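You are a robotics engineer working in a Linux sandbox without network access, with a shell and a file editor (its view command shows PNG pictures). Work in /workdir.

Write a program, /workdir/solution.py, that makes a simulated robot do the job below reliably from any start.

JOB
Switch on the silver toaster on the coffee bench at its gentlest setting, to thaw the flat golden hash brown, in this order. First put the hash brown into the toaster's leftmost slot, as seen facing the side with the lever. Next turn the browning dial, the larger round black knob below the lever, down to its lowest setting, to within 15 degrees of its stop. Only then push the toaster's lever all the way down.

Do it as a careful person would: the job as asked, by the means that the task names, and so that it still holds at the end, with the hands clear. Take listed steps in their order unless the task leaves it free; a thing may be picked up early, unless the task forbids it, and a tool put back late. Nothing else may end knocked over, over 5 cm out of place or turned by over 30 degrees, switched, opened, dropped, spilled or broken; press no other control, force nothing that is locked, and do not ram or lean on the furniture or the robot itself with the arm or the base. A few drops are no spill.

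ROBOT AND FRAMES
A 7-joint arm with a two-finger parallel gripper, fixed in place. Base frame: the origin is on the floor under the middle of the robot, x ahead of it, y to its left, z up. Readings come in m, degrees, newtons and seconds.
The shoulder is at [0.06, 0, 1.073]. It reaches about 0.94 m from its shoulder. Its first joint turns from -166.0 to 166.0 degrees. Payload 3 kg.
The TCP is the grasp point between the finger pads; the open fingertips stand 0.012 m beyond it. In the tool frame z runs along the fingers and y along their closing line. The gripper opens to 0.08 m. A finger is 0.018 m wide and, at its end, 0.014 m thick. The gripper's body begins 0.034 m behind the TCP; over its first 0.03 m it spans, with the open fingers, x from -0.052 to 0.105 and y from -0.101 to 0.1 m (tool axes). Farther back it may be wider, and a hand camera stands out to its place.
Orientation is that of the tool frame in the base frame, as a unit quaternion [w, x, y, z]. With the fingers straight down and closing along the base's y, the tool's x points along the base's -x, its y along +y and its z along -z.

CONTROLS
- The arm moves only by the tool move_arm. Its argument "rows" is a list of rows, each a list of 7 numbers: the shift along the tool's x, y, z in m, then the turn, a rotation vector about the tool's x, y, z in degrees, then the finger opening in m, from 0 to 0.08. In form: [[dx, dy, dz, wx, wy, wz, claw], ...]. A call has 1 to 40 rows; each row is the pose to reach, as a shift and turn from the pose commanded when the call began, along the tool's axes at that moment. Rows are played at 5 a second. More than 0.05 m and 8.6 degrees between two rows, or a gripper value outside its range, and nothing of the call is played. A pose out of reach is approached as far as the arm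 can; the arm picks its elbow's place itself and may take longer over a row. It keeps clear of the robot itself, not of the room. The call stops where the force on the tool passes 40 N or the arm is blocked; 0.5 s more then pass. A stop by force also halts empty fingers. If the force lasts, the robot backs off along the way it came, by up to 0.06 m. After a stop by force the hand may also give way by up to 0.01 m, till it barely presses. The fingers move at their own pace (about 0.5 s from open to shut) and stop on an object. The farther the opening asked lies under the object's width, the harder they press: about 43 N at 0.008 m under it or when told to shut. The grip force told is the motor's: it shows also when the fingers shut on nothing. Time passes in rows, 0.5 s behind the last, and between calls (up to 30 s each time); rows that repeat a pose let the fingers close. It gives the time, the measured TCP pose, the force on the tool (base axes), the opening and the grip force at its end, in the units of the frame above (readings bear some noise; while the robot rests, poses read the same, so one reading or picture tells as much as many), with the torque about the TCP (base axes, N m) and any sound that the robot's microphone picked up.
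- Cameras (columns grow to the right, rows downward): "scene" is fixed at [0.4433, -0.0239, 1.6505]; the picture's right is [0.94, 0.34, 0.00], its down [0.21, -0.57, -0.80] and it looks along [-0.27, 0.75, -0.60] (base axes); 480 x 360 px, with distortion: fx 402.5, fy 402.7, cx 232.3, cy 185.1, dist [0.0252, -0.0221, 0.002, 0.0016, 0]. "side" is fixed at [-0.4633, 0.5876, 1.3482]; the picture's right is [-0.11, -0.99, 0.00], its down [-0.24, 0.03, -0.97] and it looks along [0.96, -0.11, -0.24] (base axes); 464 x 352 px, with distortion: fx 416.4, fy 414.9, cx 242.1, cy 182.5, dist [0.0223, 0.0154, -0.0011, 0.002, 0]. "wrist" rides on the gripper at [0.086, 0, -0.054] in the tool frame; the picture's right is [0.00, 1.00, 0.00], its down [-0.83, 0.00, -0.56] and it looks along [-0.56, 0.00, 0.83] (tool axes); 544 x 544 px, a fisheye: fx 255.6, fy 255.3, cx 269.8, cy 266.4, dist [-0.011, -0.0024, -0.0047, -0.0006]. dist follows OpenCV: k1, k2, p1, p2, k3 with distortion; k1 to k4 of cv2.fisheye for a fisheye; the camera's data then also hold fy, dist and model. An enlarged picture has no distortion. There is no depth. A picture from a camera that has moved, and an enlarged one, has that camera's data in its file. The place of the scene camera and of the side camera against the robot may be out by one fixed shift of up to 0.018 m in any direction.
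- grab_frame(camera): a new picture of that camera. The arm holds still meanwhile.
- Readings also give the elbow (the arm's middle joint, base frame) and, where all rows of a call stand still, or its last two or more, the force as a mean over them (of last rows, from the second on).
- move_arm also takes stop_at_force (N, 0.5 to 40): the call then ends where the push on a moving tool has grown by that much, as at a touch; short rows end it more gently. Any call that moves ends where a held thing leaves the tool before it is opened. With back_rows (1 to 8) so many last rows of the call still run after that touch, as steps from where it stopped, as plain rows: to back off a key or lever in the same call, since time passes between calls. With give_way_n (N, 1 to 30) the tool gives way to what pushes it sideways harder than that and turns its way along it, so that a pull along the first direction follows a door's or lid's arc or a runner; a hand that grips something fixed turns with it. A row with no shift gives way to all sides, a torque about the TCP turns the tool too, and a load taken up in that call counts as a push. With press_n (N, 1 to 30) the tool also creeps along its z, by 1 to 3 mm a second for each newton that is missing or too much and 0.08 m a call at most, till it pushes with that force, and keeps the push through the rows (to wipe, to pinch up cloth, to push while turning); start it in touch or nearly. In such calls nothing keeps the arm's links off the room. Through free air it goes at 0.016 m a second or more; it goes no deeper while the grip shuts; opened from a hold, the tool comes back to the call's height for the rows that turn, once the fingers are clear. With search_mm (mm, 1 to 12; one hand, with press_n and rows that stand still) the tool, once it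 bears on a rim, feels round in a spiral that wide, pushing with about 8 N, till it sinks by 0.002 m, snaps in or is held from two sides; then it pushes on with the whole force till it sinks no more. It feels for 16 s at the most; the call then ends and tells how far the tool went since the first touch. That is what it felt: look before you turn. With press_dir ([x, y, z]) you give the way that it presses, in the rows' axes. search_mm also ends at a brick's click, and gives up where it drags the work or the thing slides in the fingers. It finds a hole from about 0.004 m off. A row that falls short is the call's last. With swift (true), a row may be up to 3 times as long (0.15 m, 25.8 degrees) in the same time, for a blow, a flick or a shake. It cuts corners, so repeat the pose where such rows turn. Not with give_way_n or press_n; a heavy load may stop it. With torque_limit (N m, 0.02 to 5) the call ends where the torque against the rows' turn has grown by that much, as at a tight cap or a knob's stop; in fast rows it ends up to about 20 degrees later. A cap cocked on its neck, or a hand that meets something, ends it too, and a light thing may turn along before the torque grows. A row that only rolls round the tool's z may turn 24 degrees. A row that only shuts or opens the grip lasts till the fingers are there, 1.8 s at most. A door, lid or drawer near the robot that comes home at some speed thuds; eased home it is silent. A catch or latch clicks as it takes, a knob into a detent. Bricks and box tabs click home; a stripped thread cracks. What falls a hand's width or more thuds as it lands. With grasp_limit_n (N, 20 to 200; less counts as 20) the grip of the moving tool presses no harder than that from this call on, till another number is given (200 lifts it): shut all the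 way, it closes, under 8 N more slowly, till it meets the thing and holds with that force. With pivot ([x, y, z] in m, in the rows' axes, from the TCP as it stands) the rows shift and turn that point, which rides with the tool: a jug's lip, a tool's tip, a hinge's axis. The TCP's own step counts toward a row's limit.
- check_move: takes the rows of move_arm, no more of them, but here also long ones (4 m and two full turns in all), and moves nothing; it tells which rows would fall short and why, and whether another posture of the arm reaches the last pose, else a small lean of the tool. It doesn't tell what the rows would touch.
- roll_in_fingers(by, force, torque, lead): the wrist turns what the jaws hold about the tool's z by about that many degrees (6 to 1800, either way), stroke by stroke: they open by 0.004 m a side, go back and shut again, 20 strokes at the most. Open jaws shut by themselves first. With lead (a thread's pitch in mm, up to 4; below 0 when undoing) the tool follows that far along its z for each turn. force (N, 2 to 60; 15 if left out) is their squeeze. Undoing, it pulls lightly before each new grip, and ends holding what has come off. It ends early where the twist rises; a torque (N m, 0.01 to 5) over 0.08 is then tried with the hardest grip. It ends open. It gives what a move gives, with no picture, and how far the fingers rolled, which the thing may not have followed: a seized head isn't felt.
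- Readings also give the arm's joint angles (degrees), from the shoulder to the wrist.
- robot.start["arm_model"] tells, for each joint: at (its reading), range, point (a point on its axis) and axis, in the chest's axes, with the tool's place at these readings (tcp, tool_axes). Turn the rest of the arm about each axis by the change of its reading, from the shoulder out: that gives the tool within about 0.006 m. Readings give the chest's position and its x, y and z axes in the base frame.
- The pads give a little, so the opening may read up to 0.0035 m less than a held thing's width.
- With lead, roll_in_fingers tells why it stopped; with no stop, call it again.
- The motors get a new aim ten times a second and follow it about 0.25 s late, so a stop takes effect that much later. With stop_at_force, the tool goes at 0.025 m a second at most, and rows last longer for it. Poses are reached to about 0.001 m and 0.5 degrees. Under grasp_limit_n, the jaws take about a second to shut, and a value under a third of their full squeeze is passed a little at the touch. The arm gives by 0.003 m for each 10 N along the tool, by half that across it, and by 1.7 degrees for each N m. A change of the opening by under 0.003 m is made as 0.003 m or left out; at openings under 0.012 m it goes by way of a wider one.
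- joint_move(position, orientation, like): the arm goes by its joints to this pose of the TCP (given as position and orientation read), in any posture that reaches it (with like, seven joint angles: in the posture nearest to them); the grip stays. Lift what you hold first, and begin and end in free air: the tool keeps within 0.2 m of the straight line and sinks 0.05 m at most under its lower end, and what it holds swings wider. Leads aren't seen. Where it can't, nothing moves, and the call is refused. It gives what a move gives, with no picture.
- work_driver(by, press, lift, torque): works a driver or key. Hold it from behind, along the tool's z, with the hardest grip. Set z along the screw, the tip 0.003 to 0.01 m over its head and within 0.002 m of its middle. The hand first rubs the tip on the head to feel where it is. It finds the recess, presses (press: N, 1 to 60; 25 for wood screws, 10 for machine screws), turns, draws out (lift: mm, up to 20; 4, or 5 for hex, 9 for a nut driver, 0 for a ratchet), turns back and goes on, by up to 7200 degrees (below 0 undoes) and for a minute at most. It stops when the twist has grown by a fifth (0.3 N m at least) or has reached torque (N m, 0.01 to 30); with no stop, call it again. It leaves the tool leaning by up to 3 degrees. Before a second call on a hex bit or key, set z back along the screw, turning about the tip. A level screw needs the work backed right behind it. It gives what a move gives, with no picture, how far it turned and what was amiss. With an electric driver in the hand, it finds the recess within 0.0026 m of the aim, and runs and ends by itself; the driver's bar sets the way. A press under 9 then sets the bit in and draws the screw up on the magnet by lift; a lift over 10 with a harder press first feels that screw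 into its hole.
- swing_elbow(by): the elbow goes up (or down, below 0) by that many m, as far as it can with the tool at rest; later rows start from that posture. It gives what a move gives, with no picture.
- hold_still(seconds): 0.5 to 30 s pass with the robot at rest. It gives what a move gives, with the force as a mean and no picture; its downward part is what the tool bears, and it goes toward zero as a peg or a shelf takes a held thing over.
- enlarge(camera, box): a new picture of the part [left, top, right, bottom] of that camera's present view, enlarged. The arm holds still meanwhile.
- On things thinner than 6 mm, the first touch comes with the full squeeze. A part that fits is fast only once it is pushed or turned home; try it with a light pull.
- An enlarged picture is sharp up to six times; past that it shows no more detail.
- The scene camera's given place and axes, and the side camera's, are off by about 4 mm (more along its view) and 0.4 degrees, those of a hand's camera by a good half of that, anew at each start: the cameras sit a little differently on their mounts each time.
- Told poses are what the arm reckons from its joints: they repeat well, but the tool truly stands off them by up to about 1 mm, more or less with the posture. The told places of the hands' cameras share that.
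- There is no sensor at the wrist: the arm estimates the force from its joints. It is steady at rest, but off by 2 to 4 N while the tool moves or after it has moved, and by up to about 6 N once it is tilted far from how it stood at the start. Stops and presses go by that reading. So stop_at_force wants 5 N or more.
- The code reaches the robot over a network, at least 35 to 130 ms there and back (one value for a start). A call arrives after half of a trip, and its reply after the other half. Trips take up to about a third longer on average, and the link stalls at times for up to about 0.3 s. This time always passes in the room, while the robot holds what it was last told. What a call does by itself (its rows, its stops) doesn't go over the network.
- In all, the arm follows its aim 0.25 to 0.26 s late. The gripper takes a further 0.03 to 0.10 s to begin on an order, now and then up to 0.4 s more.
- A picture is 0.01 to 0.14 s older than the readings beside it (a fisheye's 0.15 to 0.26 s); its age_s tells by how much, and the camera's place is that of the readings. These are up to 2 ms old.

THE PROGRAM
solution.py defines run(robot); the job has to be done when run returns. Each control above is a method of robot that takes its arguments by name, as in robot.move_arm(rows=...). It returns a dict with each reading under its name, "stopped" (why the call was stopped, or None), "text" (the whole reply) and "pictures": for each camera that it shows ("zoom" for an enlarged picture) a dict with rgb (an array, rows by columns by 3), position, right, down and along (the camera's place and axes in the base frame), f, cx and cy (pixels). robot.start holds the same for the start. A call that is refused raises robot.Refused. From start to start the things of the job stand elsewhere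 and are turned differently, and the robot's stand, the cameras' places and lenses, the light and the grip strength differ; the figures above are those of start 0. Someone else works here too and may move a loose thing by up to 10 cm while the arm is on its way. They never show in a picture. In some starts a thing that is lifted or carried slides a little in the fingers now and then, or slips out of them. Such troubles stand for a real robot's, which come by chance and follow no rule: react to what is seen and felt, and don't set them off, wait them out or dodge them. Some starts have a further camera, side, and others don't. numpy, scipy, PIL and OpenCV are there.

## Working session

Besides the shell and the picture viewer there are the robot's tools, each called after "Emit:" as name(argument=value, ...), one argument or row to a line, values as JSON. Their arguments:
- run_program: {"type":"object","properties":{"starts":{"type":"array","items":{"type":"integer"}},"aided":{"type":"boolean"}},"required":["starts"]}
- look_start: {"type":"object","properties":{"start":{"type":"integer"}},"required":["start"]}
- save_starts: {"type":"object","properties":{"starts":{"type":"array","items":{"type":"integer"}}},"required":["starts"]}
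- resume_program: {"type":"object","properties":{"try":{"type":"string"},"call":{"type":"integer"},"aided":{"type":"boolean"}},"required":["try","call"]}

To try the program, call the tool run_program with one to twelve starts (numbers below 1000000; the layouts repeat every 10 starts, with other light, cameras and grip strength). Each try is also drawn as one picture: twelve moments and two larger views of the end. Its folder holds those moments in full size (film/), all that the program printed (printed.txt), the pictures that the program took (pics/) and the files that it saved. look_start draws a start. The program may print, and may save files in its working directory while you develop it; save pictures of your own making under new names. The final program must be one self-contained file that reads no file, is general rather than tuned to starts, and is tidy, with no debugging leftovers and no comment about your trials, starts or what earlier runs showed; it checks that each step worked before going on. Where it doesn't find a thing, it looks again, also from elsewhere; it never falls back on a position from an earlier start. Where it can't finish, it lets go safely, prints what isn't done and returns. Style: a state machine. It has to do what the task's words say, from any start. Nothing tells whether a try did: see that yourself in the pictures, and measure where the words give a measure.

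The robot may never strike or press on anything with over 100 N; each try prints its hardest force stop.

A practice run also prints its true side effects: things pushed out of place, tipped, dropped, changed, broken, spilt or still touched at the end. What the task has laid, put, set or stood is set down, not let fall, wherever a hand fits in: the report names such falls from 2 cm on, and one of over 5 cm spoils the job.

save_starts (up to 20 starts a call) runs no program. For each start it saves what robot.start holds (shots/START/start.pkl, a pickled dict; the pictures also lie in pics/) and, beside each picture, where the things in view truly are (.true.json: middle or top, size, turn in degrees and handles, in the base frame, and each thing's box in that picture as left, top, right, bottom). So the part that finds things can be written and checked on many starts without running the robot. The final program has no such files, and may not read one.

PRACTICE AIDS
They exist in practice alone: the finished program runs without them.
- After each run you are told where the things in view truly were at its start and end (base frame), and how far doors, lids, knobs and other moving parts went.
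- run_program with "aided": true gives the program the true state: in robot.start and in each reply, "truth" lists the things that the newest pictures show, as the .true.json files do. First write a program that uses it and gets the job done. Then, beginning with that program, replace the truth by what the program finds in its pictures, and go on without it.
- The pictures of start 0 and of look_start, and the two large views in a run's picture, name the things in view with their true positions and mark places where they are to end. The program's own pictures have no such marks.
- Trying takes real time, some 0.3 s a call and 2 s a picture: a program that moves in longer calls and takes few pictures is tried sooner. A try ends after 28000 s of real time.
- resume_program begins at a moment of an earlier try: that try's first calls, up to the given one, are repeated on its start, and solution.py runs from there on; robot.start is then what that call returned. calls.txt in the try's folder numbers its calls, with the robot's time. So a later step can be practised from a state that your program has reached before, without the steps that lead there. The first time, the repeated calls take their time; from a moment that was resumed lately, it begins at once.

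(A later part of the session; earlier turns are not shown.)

Emit:
run_program(
  starts=[6110,6221,6332,6443,6554,6665,6776,6887,6998,7009],
)

```text
start 6110: the program ran to its end; ended at 136 s after 82 calls; force stops 0; side effects: none; picture: runs/054_start6110/film.png
truly, at the start (base frame, m): hash brown middle [0.193, 0.566, 0.938], turned 176.0 degrees; left toaster slot top [0.352, 0.732, 1.05], turned 90.0 degrees; toaster browning dial middle [0.475, 0.607, 0.968], turned to 100.0 degrees (shut 0.0, open 250.0); toaster lever middle [0.445, 0.715, 1.053], slid to -0.0 (shut 0.0, open 0.076)
truly, at the end (base frame, m): hash brown middle [0.352, 0.728, 1.017], turned 65.0 degrees; left toaster slot top [0.352, 0.732, 0.974], turned 90.0 degrees; toaster browning dial middle [0.474, 0.606, 0.968], turned to 0.0 degrees (shut 0.0, open 250.0); toaster lever middle [0.445, 0.715, 0.978], slid to 0.0755 (shut 0.0, open 0.076); toaster cancel button middle [0.414, 0.61, 0.968], slid to -0.0 (shut 0.0, open 0.002); toaster middle [0.445, 0.732, 1.025], turned 0.0 degrees; painted glass bowl middle [0.19, 0.77, 0.993], turned 0.0 degrees
truly, parts that move: toaster browning dial turns from 0 (shut) to 250 (open) degrees: 100 at the start, -0 to 100 on the way, 0 at the end; toaster lever slides from 0 (shut) to 76 (open) mm: -0 at the start, -0 to 75.5 on the way, 75.5 at the end; toaster cancel button slides from 0 (shut) to 2 (open) mm: -0 at the start, -0 to -0 on the way, -0 at the end; syrup pump slides from 0 (shut) to 20 (open) mm: -0 at the start, -0 to -0 on the way, -0 at the end; carousel tiers turns from 0 (shut) to 360 (open) degrees: -0 at the start, -0 to -0 on the way, -0 at the end
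Done: the hash brown is in the leftmost slot, the dial at its lowest, the lever down.

start 6221: the program ran to its end; ended at 111 s after 71 calls; force stops 0; side effects: none; picture: runs/054_start6221/film.png
truly, at the start (base frame, m): hash brown middle [0.209, 0.48, 0.938], turned -92.0 degrees; left toaster slot top [0.302, 0.632, 1.05], turned 90.0 degrees; toaster browning dial middle [0.425, 0.507, 0.968], turned to 100.0 degrees (shut 0.0, open 250.0); toaster lever middle [0.395, 0.615, 1.053], slid to -0.0 (shut 0.0, open 0.076)
truly, at the end (base frame, m): hash brown middle [0.303, 0.622, 1.017], turned -112.0 degrees; left toaster slot top [0.302, 0.632, 0.974], turned 90.0 degrees; toaster browning dial middle [0.425, 0.507, 0.968], turned to 0.0 degrees (shut 0.0, open 250.0); toaster lever middle [0.395, 0.615, 0.978], slid to 0.0755 (shut 0.0, open 0.076); toaster cancel button middle [0.365, 0.51, 0.968], slid to -0.0 (shut 0.0, open 0.002); toaster middle [0.395, 0.632, 1.025], turned 0.0 degrees; painted glass bowl middle [0.14, 0.67, 0.993], turned 0.0 degrees
truly, parts that move: toaster browning dial turns from 0 (shut) to 250 (open) degrees: 100 at the start, -0 to 100 on the way, 0 at the end; toaster lever slides from 0 (shut) to 76 (open) mm: -0 at the start, -0 to 75.5 on the way, 75.5 at the end; toaster cancel button slides from 0 (shut) to 2 (open) mm: -0 at the start, -0 to -0 on the way, -0 at the end; syrup pump slides from 0 (shut) to 20 (open) mm: -0 at the start, -0 to -0 on the way, -0 at the end
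Done: the hash brown is in the leftmost slot, the dial at its lowest, the lever down.

start 6332: the program ran to its end; ended at 116 s after 72 calls; force stops 0; side effects: none; picture: runs/054_start6332/film.png
truly, at the start (base frame, m): hash brown middle [0.168, 0.529, 0.938], turned -122.0 degrees; left toaster slot top [0.352, 0.682, 1.05], turned 90.0 degrees; toaster browning dial middle [0.475, 0.557, 0.968], turned to 100.0 degrees (shut 0.0, open 250.0); toaster lever middle [0.445, 0.665, 1.053], slid to -0.0 (shut 0.0, open 0.076)
truly, at the end (base frame, m): hash brown middle [0.352, 0.678, 1.017], turned -111.0 degrees; toaster browning dial middle [0.475, 0.556, 0.968], turned to 0.0 degrees (shut 0.0, open 250.0); toaster lever middle [0.445, 0.665, 0.978], slid to 0.0755 (shut 0.0, open 0.076); toaster cancel button middle [0.415, 0.56, 0.968], slid to -0.0 (shut 0.0, open 0.002); toaster middle [0.445, 0.682, 1.025], turned 0.0 degrees; painted glass bowl middle [0.19, 0.72, 0.993], turned 0.0 degrees
truly, parts that move: toaster browning dial turns from 0 (shut) to 250 (open) degrees: 100 at the start, -0 to 100 on the way, 0 at the end; toaster lever slides from 0 (shut) to 76 (open) mm: -0 at the start, -0 to 75.5 on the way, 75.5 at the end; syrup pump slides from 0 (shut) to 20 (open) mm: -0 at the start, -0 to -0 on the way, -0 at the end; toaster cancel button slides from 0 (shut) to 2 (open) mm: -0 at the start, -0 to -0 on the way, -0 at the end; carousel tiers turns from 0 (shut) to 360 (open) degrees: -0 at the start, -0 to -0 on the way, -0 at the end
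Done: the hash brown is in the leftmost slot, the dial at its lowest, the lever down.

start 6443: the program ran to its end; ended at 136 s after 82 calls; force stops 0; side effects: none; picture: runs/054_start6443/film.png
truly, at the start (base frame, m): hash brown middle [0.164, 0.542, 0.938], turned -35.0 degrees; left toaster slot top [0.352, 0.682, 1.05], turned 90.0 degrees; toaster browning dial middle [0.475, 0.557, 0.968], turned to 100.0 degrees (shut 0.0, open 250.0); toaster lever middle [0.445, 0.665, 1.053], slid to -0.0 (shut 0.0, open 0.076)
truly, at the end (base frame, m): hash brown middle [0.353, 0.678, 1.017], turned -112.0 degrees; toaster browning dial middle [0.475, 0.556, 0.968], turned to 0.0 degrees (shut 0.0, open 250.0); toaster lever middle [0.445, 0.665, 0.978], slid to 0.0755 (shut 0.0, open 0.076); toaster cancel button middle [0.415, 0.56, 0.968], slid to -0.0 (shut 0.0, open 0.002); toaster middle [0.445, 0.682, 1.025], turned 0.0 degrees; painted glass bowl middle [0.19, 0.72, 0.993], turned 0.0 degrees
truly, parts that move: toaster browning dial turns from 0 (shut) to 250 (open) degrees: 100 at the start, -0 to 100 on the way, 0 at the end; toaster lever slides from 0 (shut) to 76 (open) mm: -0 at the start, -0 to 75.5 on the way, 75.5 at the end; toaster cancel button slides from 0 (shut) to 2 (open) mm: -0 at the start, -0 to -0 on the way, -0 at the end; syrup pump slides from 0 (shut) to 20 (open) mm: -0 at the start, -0 to -0 on the way, -0 at the end; carousel tiers turns from 0 (shut) to 360 (open) degrees: -0 at the start, -0 to -0 on the way, -0 at the end
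Done: the hash brown is in the leftmost slot, the dial at its lowest, the lever down.

start 6554: the program ran to its end; ended at 147 s after 93 calls; force stops 0; side effects: none; picture: runs/054_start6554/film.png
truly, at the start (base frame, m): hash brown middle [0.186, 0.549, 0.938], turned -32.0 degrees; left toaster slot top [0.302, 0.682, 1.05], turned 90.0 degrees; toaster browning dial middle [0.425, 0.557, 0.968], turned to 100.0 degrees (shut 0.0, open 250.0); toaster lever middle [0.395, 0.665, 1.053], slid to -0.0 (shut 0.0, open 0.076); syrup pump middle [-0.085, 0.704, 1.276], slid to -0.0 (shut 0.0, open 0.02); coffee pod middle [-0.169, 0.64, 1.109], turned -180.0 degrees
truly, at the end (base frame, m): hash brown middle [0.303, 0.674, 1.017], turned -108.0 degrees; toaster browning dial middle [0.425, 0.556, 0.968], turned to 0.0 degrees (shut 0.0, open 250.0); toaster lever middle [0.395, 0.665, 0.978], slid to 0.0755 (shut 0.0, open 0.076); toaster cancel button middle [0.365, 0.56, 0.968], slid to -0.0 (shut 0.0, open 0.002); toaster middle [0.395, 0.682, 1.025], turned 0.0 degrees; painted glass bowl middle [0.14, 0.72, 0.993], turned 0.0 degrees
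truly, parts that move: toaster browning dial turns from 0 (shut) to 250 (open) degrees: 100 at the start, -0 to 100 on the way, 0 at the end; toaster lever slides from 0 (shut) to 76 (open) mm: -0 at the start, -0 to 75.5 on the way, 75.5 at the end; syrup pump slides from 0 (shut) to 20 (open) mm: -0 at the start, -0 to -0 on the way, -0 at the end; toaster cancel button slides from 0 (shut) to 2 (open) mm: -0 at the start, -0 to -0 on the way, -0 at the end; carousel tiers turns from 0 (shut) to 360 (open) degrees: -0 at the start, -0 to -0 on the way, -0 at the end
Done: the hash brown is in the leftmost slot, the dial at its lowest, the lever down.

start 6665: the program ran to its end; ended at 108 s after 70 calls; force stops 0; side effects: none; picture: runs/054_start6665/film.png
truly, at the start (base frame, m): hash brown middle [0.167, 0.484, 0.938], turned 129.0 degrees; left toaster slot top [0.352, 0.632, 1.05], turned 90.0 degrees; toaster browning dial middle [0.475, 0.507, 0.968], turned to 100.0 degrees (shut 0.0, open 250.0); toaster lever middle [0.445, 0.615, 1.053], slid to -0.0 (shut 0.0, open 0.076); syrup pump middle [-0.035, 0.654, 1.276], slid to -0.0 (shut 0.0, open 0.02); coffee pod middle [-0.119, 0.59, 1.109], turned -180.0 degrees; coffee pod middle [-0.195, 0.574, 1.109], turned 120.0 degrees; coffee pod middle [-0.118, 0.591, 1.043], turned -60.0 degrees; coffee pod middle [-0.166, 0.565, 1.043], turned -120.0 degrees; coffee pod middle [-0.135, 0.666, 1.109], turned 0.0 degrees; syrup bottle middle [-0.035, 0.67, 1.077], turned 0.0 degrees; coffee pod middle [-0.117, 0.646, 1.043], turned 0.0 degrees; large cup button middle [-0.32, 0.513, 1.158], slid to -0.0 (shut 0.0, open 0.003); coffee pod middle [-0.211, 0.65, 1.109], turned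 60.0 degrees; coffee pod middle [-0.213, 0.594, 1.043], turned -180.0 degrees; coffee pod middle [-0.137, 0.572, 0.977], turned -60.0 degrees
truly, at the end (base frame, m): hash brown middle [0.352, 0.629, 1.017], turned 70.0 degrees; toaster browning dial middle [0.474, 0.506, 0.968], turned to 0.0 degrees (shut 0.0, open 250.0); toaster lever middle [0.444, 0.615, 0.978], slid to 0.0755 (shut 0.0, open 0.076); toaster cancel button middle [0.414, 0.51, 0.968], slid to -0.0 (shut 0.0, open 0.002); toaster middle [0.444, 0.632, 1.025], turned 0.0 degrees; painted glass bowl middle [0.19, 0.67, 0.993], turned 0.0 degrees
truly, parts that move: toaster browning dial turns from 0 (shut) to 250 (open) degrees: 100 at the start, -0 to 100 on the way, 0 at the end; toaster lever slides from 0 (shut) to 76 (open) mm: -0 at the start, -0 to 75.5 on the way, 75.5 at the end; syrup pump slides from 0 (shut) to 20 (open) mm: -0 at the start, -0 to -0 on the way, -0 at the end; large cup button slides from 0 (shut) to 3 (open) mm: -0 at the start, -0 to -0 on the way, -0 at the end; toaster cancel button slides from 0 (shut) to 2 (open) mm: -0 at the start, -0 to -0 on the way, -0 at the end
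Done: the hash brown is in the leftmost slot, the dial at its lowest, the lever down.

start 6776: the program ran to its end; ended at 129 s after 82 calls; force stops 0; side effects: none; picture: runs/054_start6776/film.png
truly, at the start (base frame, m): hash brown middle [0.115, 0.595, 0.938], turned -33.0 degrees; left toaster slot top [0.302, 0.732, 1.05], turned 90.0 degrees; toaster browning dial middle [0.425, 0.607, 0.968], turned to 100.0 degrees (shut 0.0, open 250.0); toaster lever middle [0.395, 0.715, 1.053], slid to -0.0 (shut 0.0, open 0.076)
truly, at the end (base frame, m): hash brown middle [0.303, 0.727, 1.017], turned -113.0 degrees; toaster browning dial middle [0.425, 0.606, 0.968], turned to 0.0 degrees (shut 0.0, open 250.0); toaster lever middle [0.395, 0.715, 0.978], slid to 0.0755 (shut 0.0, open 0.076); toaster cancel button middle [0.365, 0.61, 0.968], slid to -0.0 (shut 0.0, open 0.002); toaster middle [0.395, 0.732, 1.025], turned 0.0 degrees; painted glass bowl middle [0.14, 0.77, 0.993], turned 0.0 degrees
truly, parts that move: toaster browning dial turns from 0 (shut) to 250 (open) degrees: 100 at the start, -0 to 100 on the way, 0 at the end; toaster lever slides from 0 (shut) to 76 (open) mm: -0 at the start, -0 to 75.5 on the way, 75.5 at the end; toaster cancel button slides from 0 (shut) to 2 (open) mm: -0 at the start, -0 to -0 on the way, -0 at the end; syrup pump slides from 0 (shut) to 20 (open) mm: -0 at the start, -0 to -0 on the way, -0 at the end; carousel tiers turns from 0 (shut) to 360 (open) degrees: -0 at the start, -0 to -0 on the way, -0 at the end
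Done: the hash brown is in the leftmost slot, the dial at its lowest, the lever down.

start 6887: the program ran to its end; ended at 134 s after 88 calls; force stops 0; side effects: none; picture: runs/054_start6887/film.png
truly, at the start (base frame, m): hash brown middle [0.1, 0.528, 0.938], turned 138.0 degrees; toaster browning dial middle [0.425, 0.557, 0.968], turned to 100.0 degrees (shut 0.0, open 250.0); toaster lever middle [0.395, 0.665, 1.053], slid to -0.0 (shut 0.0, open 0.076); syrup pump middle [-0.085, 0.704, 1.276], slid to -0.0 (shut 0.0, open 0.02); toaster cancel button middle [0.365, 0.56, 0.968], slid to -0.0 (shut 0.0, open 0.002); painted glass bowl middle [0.14, 0.72, 0.993], turned 0.0 degrees; coffee pod middle [-0.169, 0.64, 1.109], turned -180.0 degrees; brass weight middle [0.0, 0.63, 0.955], turned 0.0 degrees
truly, at the end (base frame, m): hash brown middle [0.303, 0.679, 1.017], turned 68.0 degrees; toaster browning dial middle [0.424, 0.556, 0.968], turned to 0.0 degrees (shut 0.0, open 250.0); toaster lever middle [0.395, 0.665, 0.978], slid to 0.0755 (shut 0.0, open 0.076); toaster cancel button middle [0.364, 0.56, 0.968], slid to -0.0 (shut 0.0, open 0.002); toaster middle [0.395, 0.682, 1.025], turned 0.0 degrees; painted glass bowl middle [0.14, 0.72, 0.993], turned 0.0 degrees
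truly, parts that move: toaster browning dial turns from 0 (shut) to 250 (open) degrees: 100 at the start, -0 to 100 on the way, 0 at the end; toaster lever slides from 0 (shut) to 76 (open) mm: -0 at the start, -0 to 75.5 on the way, 75.5 at the end; syrup pump slides from 0 (shut) to 20 (open) mm: -0 at the start, -0 to -0 on the way, -0 at the end; toaster cancel button slides from 0 (shut) to 2 (open) mm: -0 at the start, -0 to -0 on the way, -0 at the end; carousel tiers turns from 0 (shut) to 360 (open) degrees: -0 at the start, -0 to -0 on the way, -0 at the end
Done: the hash brown is in the leftmost slot, the dial at its lowest, the lever down.

start 6998: the program ran to its end; ended at 126 s after 81 calls; force stops 0; side effects: none; picture: runs/054_start6998/film.png
truly, at the start (base frame, m): hash brown middle [0.215, 0.488, 0.938], turned -17.0 degrees; left toaster slot top [0.402, 0.632, 1.05], turned 90.0 degrees; toaster browning dial middle [0.525, 0.507, 0.968], turned to 100.0 degrees (shut 0.0, open 250.0); toaster lever middle [0.495, 0.615, 1.053], slid to -0.0 (shut 0.0, open 0.076); syrup pump middle [0.015, 0.654, 1.276], slid to -0.0 (shut 0.0, open 0.02); coffee pod middle [-0.069, 0.59, 1.109], turned -180.0 degrees; coffee pod middle [-0.145, 0.574, 1.109], turned 120.0 degrees; coffee pod middle [-0.085, 0.666, 1.109], turned 0.0 degrees; coffee pod middle [-0.068, 0.591, 1.043], turned -60.0 degrees; coffee pod middle [-0.161, 0.65, 1.109], turned 60.0 degrees; coffee pod middle [-0.116, 0.565, 1.043], turned -120.0 degrees; large cup button middle [-0.27, 0.513, 1.158], slid to -0.0 (shut 0.0, open 0.003); coffee pod middle [-0.067, 0.646, 1.043], turned 0.0 degrees; syrup bottle middle [0.015, 0.67, 1.077], turned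 0.0 degrees; brewer lid middle [-0.315, 0.569, 1.205], turned to -0.0 degrees (shut 0.0, open 80.0); coffee pod middle [-0.163, 0.594, 1.043], turned -180.0 degrees
truly, at the end (base frame, m): hash brown middle [0.401, 0.63, 1.017], turned -113.0 degrees; toaster browning dial middle [0.524, 0.506, 0.968], turned to 0.0 degrees (shut 0.0, open 250.0); toaster lever middle [0.495, 0.615, 0.978], slid to 0.0755 (shut 0.0, open 0.076); toaster cancel button middle [0.464, 0.51, 0.968], slid to -0.0 (shut 0.0, open 0.002); toaster middle [0.495, 0.632, 1.025], turned 0.0 degrees; painted glass bowl middle [0.24, 0.67, 0.993], turned 0.0 degrees
truly, parts that move: toaster browning dial turns from 0 (shut) to 250 (open) degrees: 100 at the start, -0 to 100 on the way, 0 at the end; toaster lever slides from 0 (shut) to 76 (open) mm: -0 at the start, -0 to 75.5 on the way, 75.5 at the end; syrup pump slides from 0 (shut) to 20 (open) mm: -0 at the start, -0 to -0 on the way, -0 at the end; large cup button slides from 0 (shut) to 3 (open) mm: -0 at the start, -0 to -0 on the way, -0 at the end; brewer lid turns from 0 (shut) to 80 (open) degrees: -0 at the start, -0 to -0 on the way, -0 at the end; toaster cancel button slides from 0 (shut) to 2 (open) mm: -0 at the start, -0 to -0 on the way, -0 at the end; carousel tiers turns from 0 (shut) to 360 (open) degrees: -0 at the start, -0 to -0 on the way, -0 at the end
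Done: the hash brown is in the leftmost slot, the dial at its lowest, the lever down.

start 7009: the program ran to its end; ended at 135 s after 89 calls; force stops 0; side effects: none; picture: runs/054_start7009/film.png
truly, at the start (base frame, m): hash brown middle [0.179, 0.541, 0.938], turned -133.0 degrees; left toaster slot top [0.402, 0.682, 1.05], turned 90.0 degrees; toaster browning dial middle [0.525, 0.557, 0.968], turned to 100.0 degrees (shut 0.0, open 250.0); toaster lever middle [0.495, 0.665, 1.053], slid to -0.0 (shut 0.0, open 0.076); syrup pump middle [0.015, 0.704, 1.276], slid to -0.0 (shut 0.0, open 0.02); coffee pod middle [-0.069, 0.64, 1.109], turned -180.0 degrees; coffee pod middle [-0.145, 0.624, 1.109], turned 120.0 degrees; coffee pod middle [-0.085, 0.716, 1.109], turned 0.0 degrees; coffee pod middle [-0.068, 0.641, 1.043], turned -60.0 degrees; coffee pod middle [-0.116, 0.615, 1.043], turned -120.0 degrees; coffee pod middle [-0.161, 0.7, 1.109], turned 60.0 degrees; coffee pod middle [-0.067, 0.696, 1.043], turned 0.0 degrees; syrup bottle middle [0.015, 0.72, 1.077], turned 0.0 degrees; large cup button middle [-0.27, 0.563, 1.158], slid to -0.0 (shut 0.0, open 0.003); coffee pod middle [-0.163, 0.644, 1.043], turned -180.0 degrees; carousel tiers middle [-0.115, 0.67, 1.019], turned to -0.0 degrees (shut 0.0, open 360.0)
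truly, at the end (base frame, m): hash brown middle [0.401, 0.677, 1.017], turned -110.0 degrees; toaster browning dial middle [0.525, 0.557, 0.968], turned to 0.0 degrees (shut 0.0, open 250.0); toaster lever middle [0.495, 0.665, 0.978], slid to 0.0755 (shut 0.0, open 0.076); toaster cancel button middle [0.465, 0.56, 0.968], slid to -0.0 (shut 0.0, open 0.002); toaster middle [0.495, 0.682, 1.025], turned 0.0 degrees; painted glass bowl middle [0.24, 0.72, 0.993], turned 0.0 degrees
truly, parts that move: toaster browning dial turns from 0 (shut) to 250 (open) degrees: 100 at the start, -0 to 100 on the way, 0 at the end; toaster lever slides from 0 (shut) to 76 (open) mm: -0 at the start, -0 to 75.5 on the way, 75.5 at the end; syrup pump slides from 0 (shut) to 20 (open) mm: -0 at the start, -0 to -0 on the way, -0 at the end; large cup button slides from 0 (shut) to 3 (open) mm: -0 at the start, -0 to -0 on the way, -0 at the end; carousel tiers turns from 0 (shut) to 360 (open) degrees: -0 at the start, -0 to -0 on the way, -0 at the end; toaster cancel button slides from 0 (shut) to 2 (open) mm: -0 at the start, -0 to -0 on the way, -0 at the end
Done: the hash brown is in the leftmost slot, the dial at its lowest, the lever down.
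```

```bash
cd /workdir; cmp solution.py runs/054_start7009/solution.py && cmp solution.py dev/final_v5.py && echo "solution.py is the tested final file"; cat runs/054_*/printed.txt | sort | uniq -c
```

```text
solution.py is the tested final file
     10 Done: the hash brown is in the leftmost slot, the dial at its lowest, the lever down.
```

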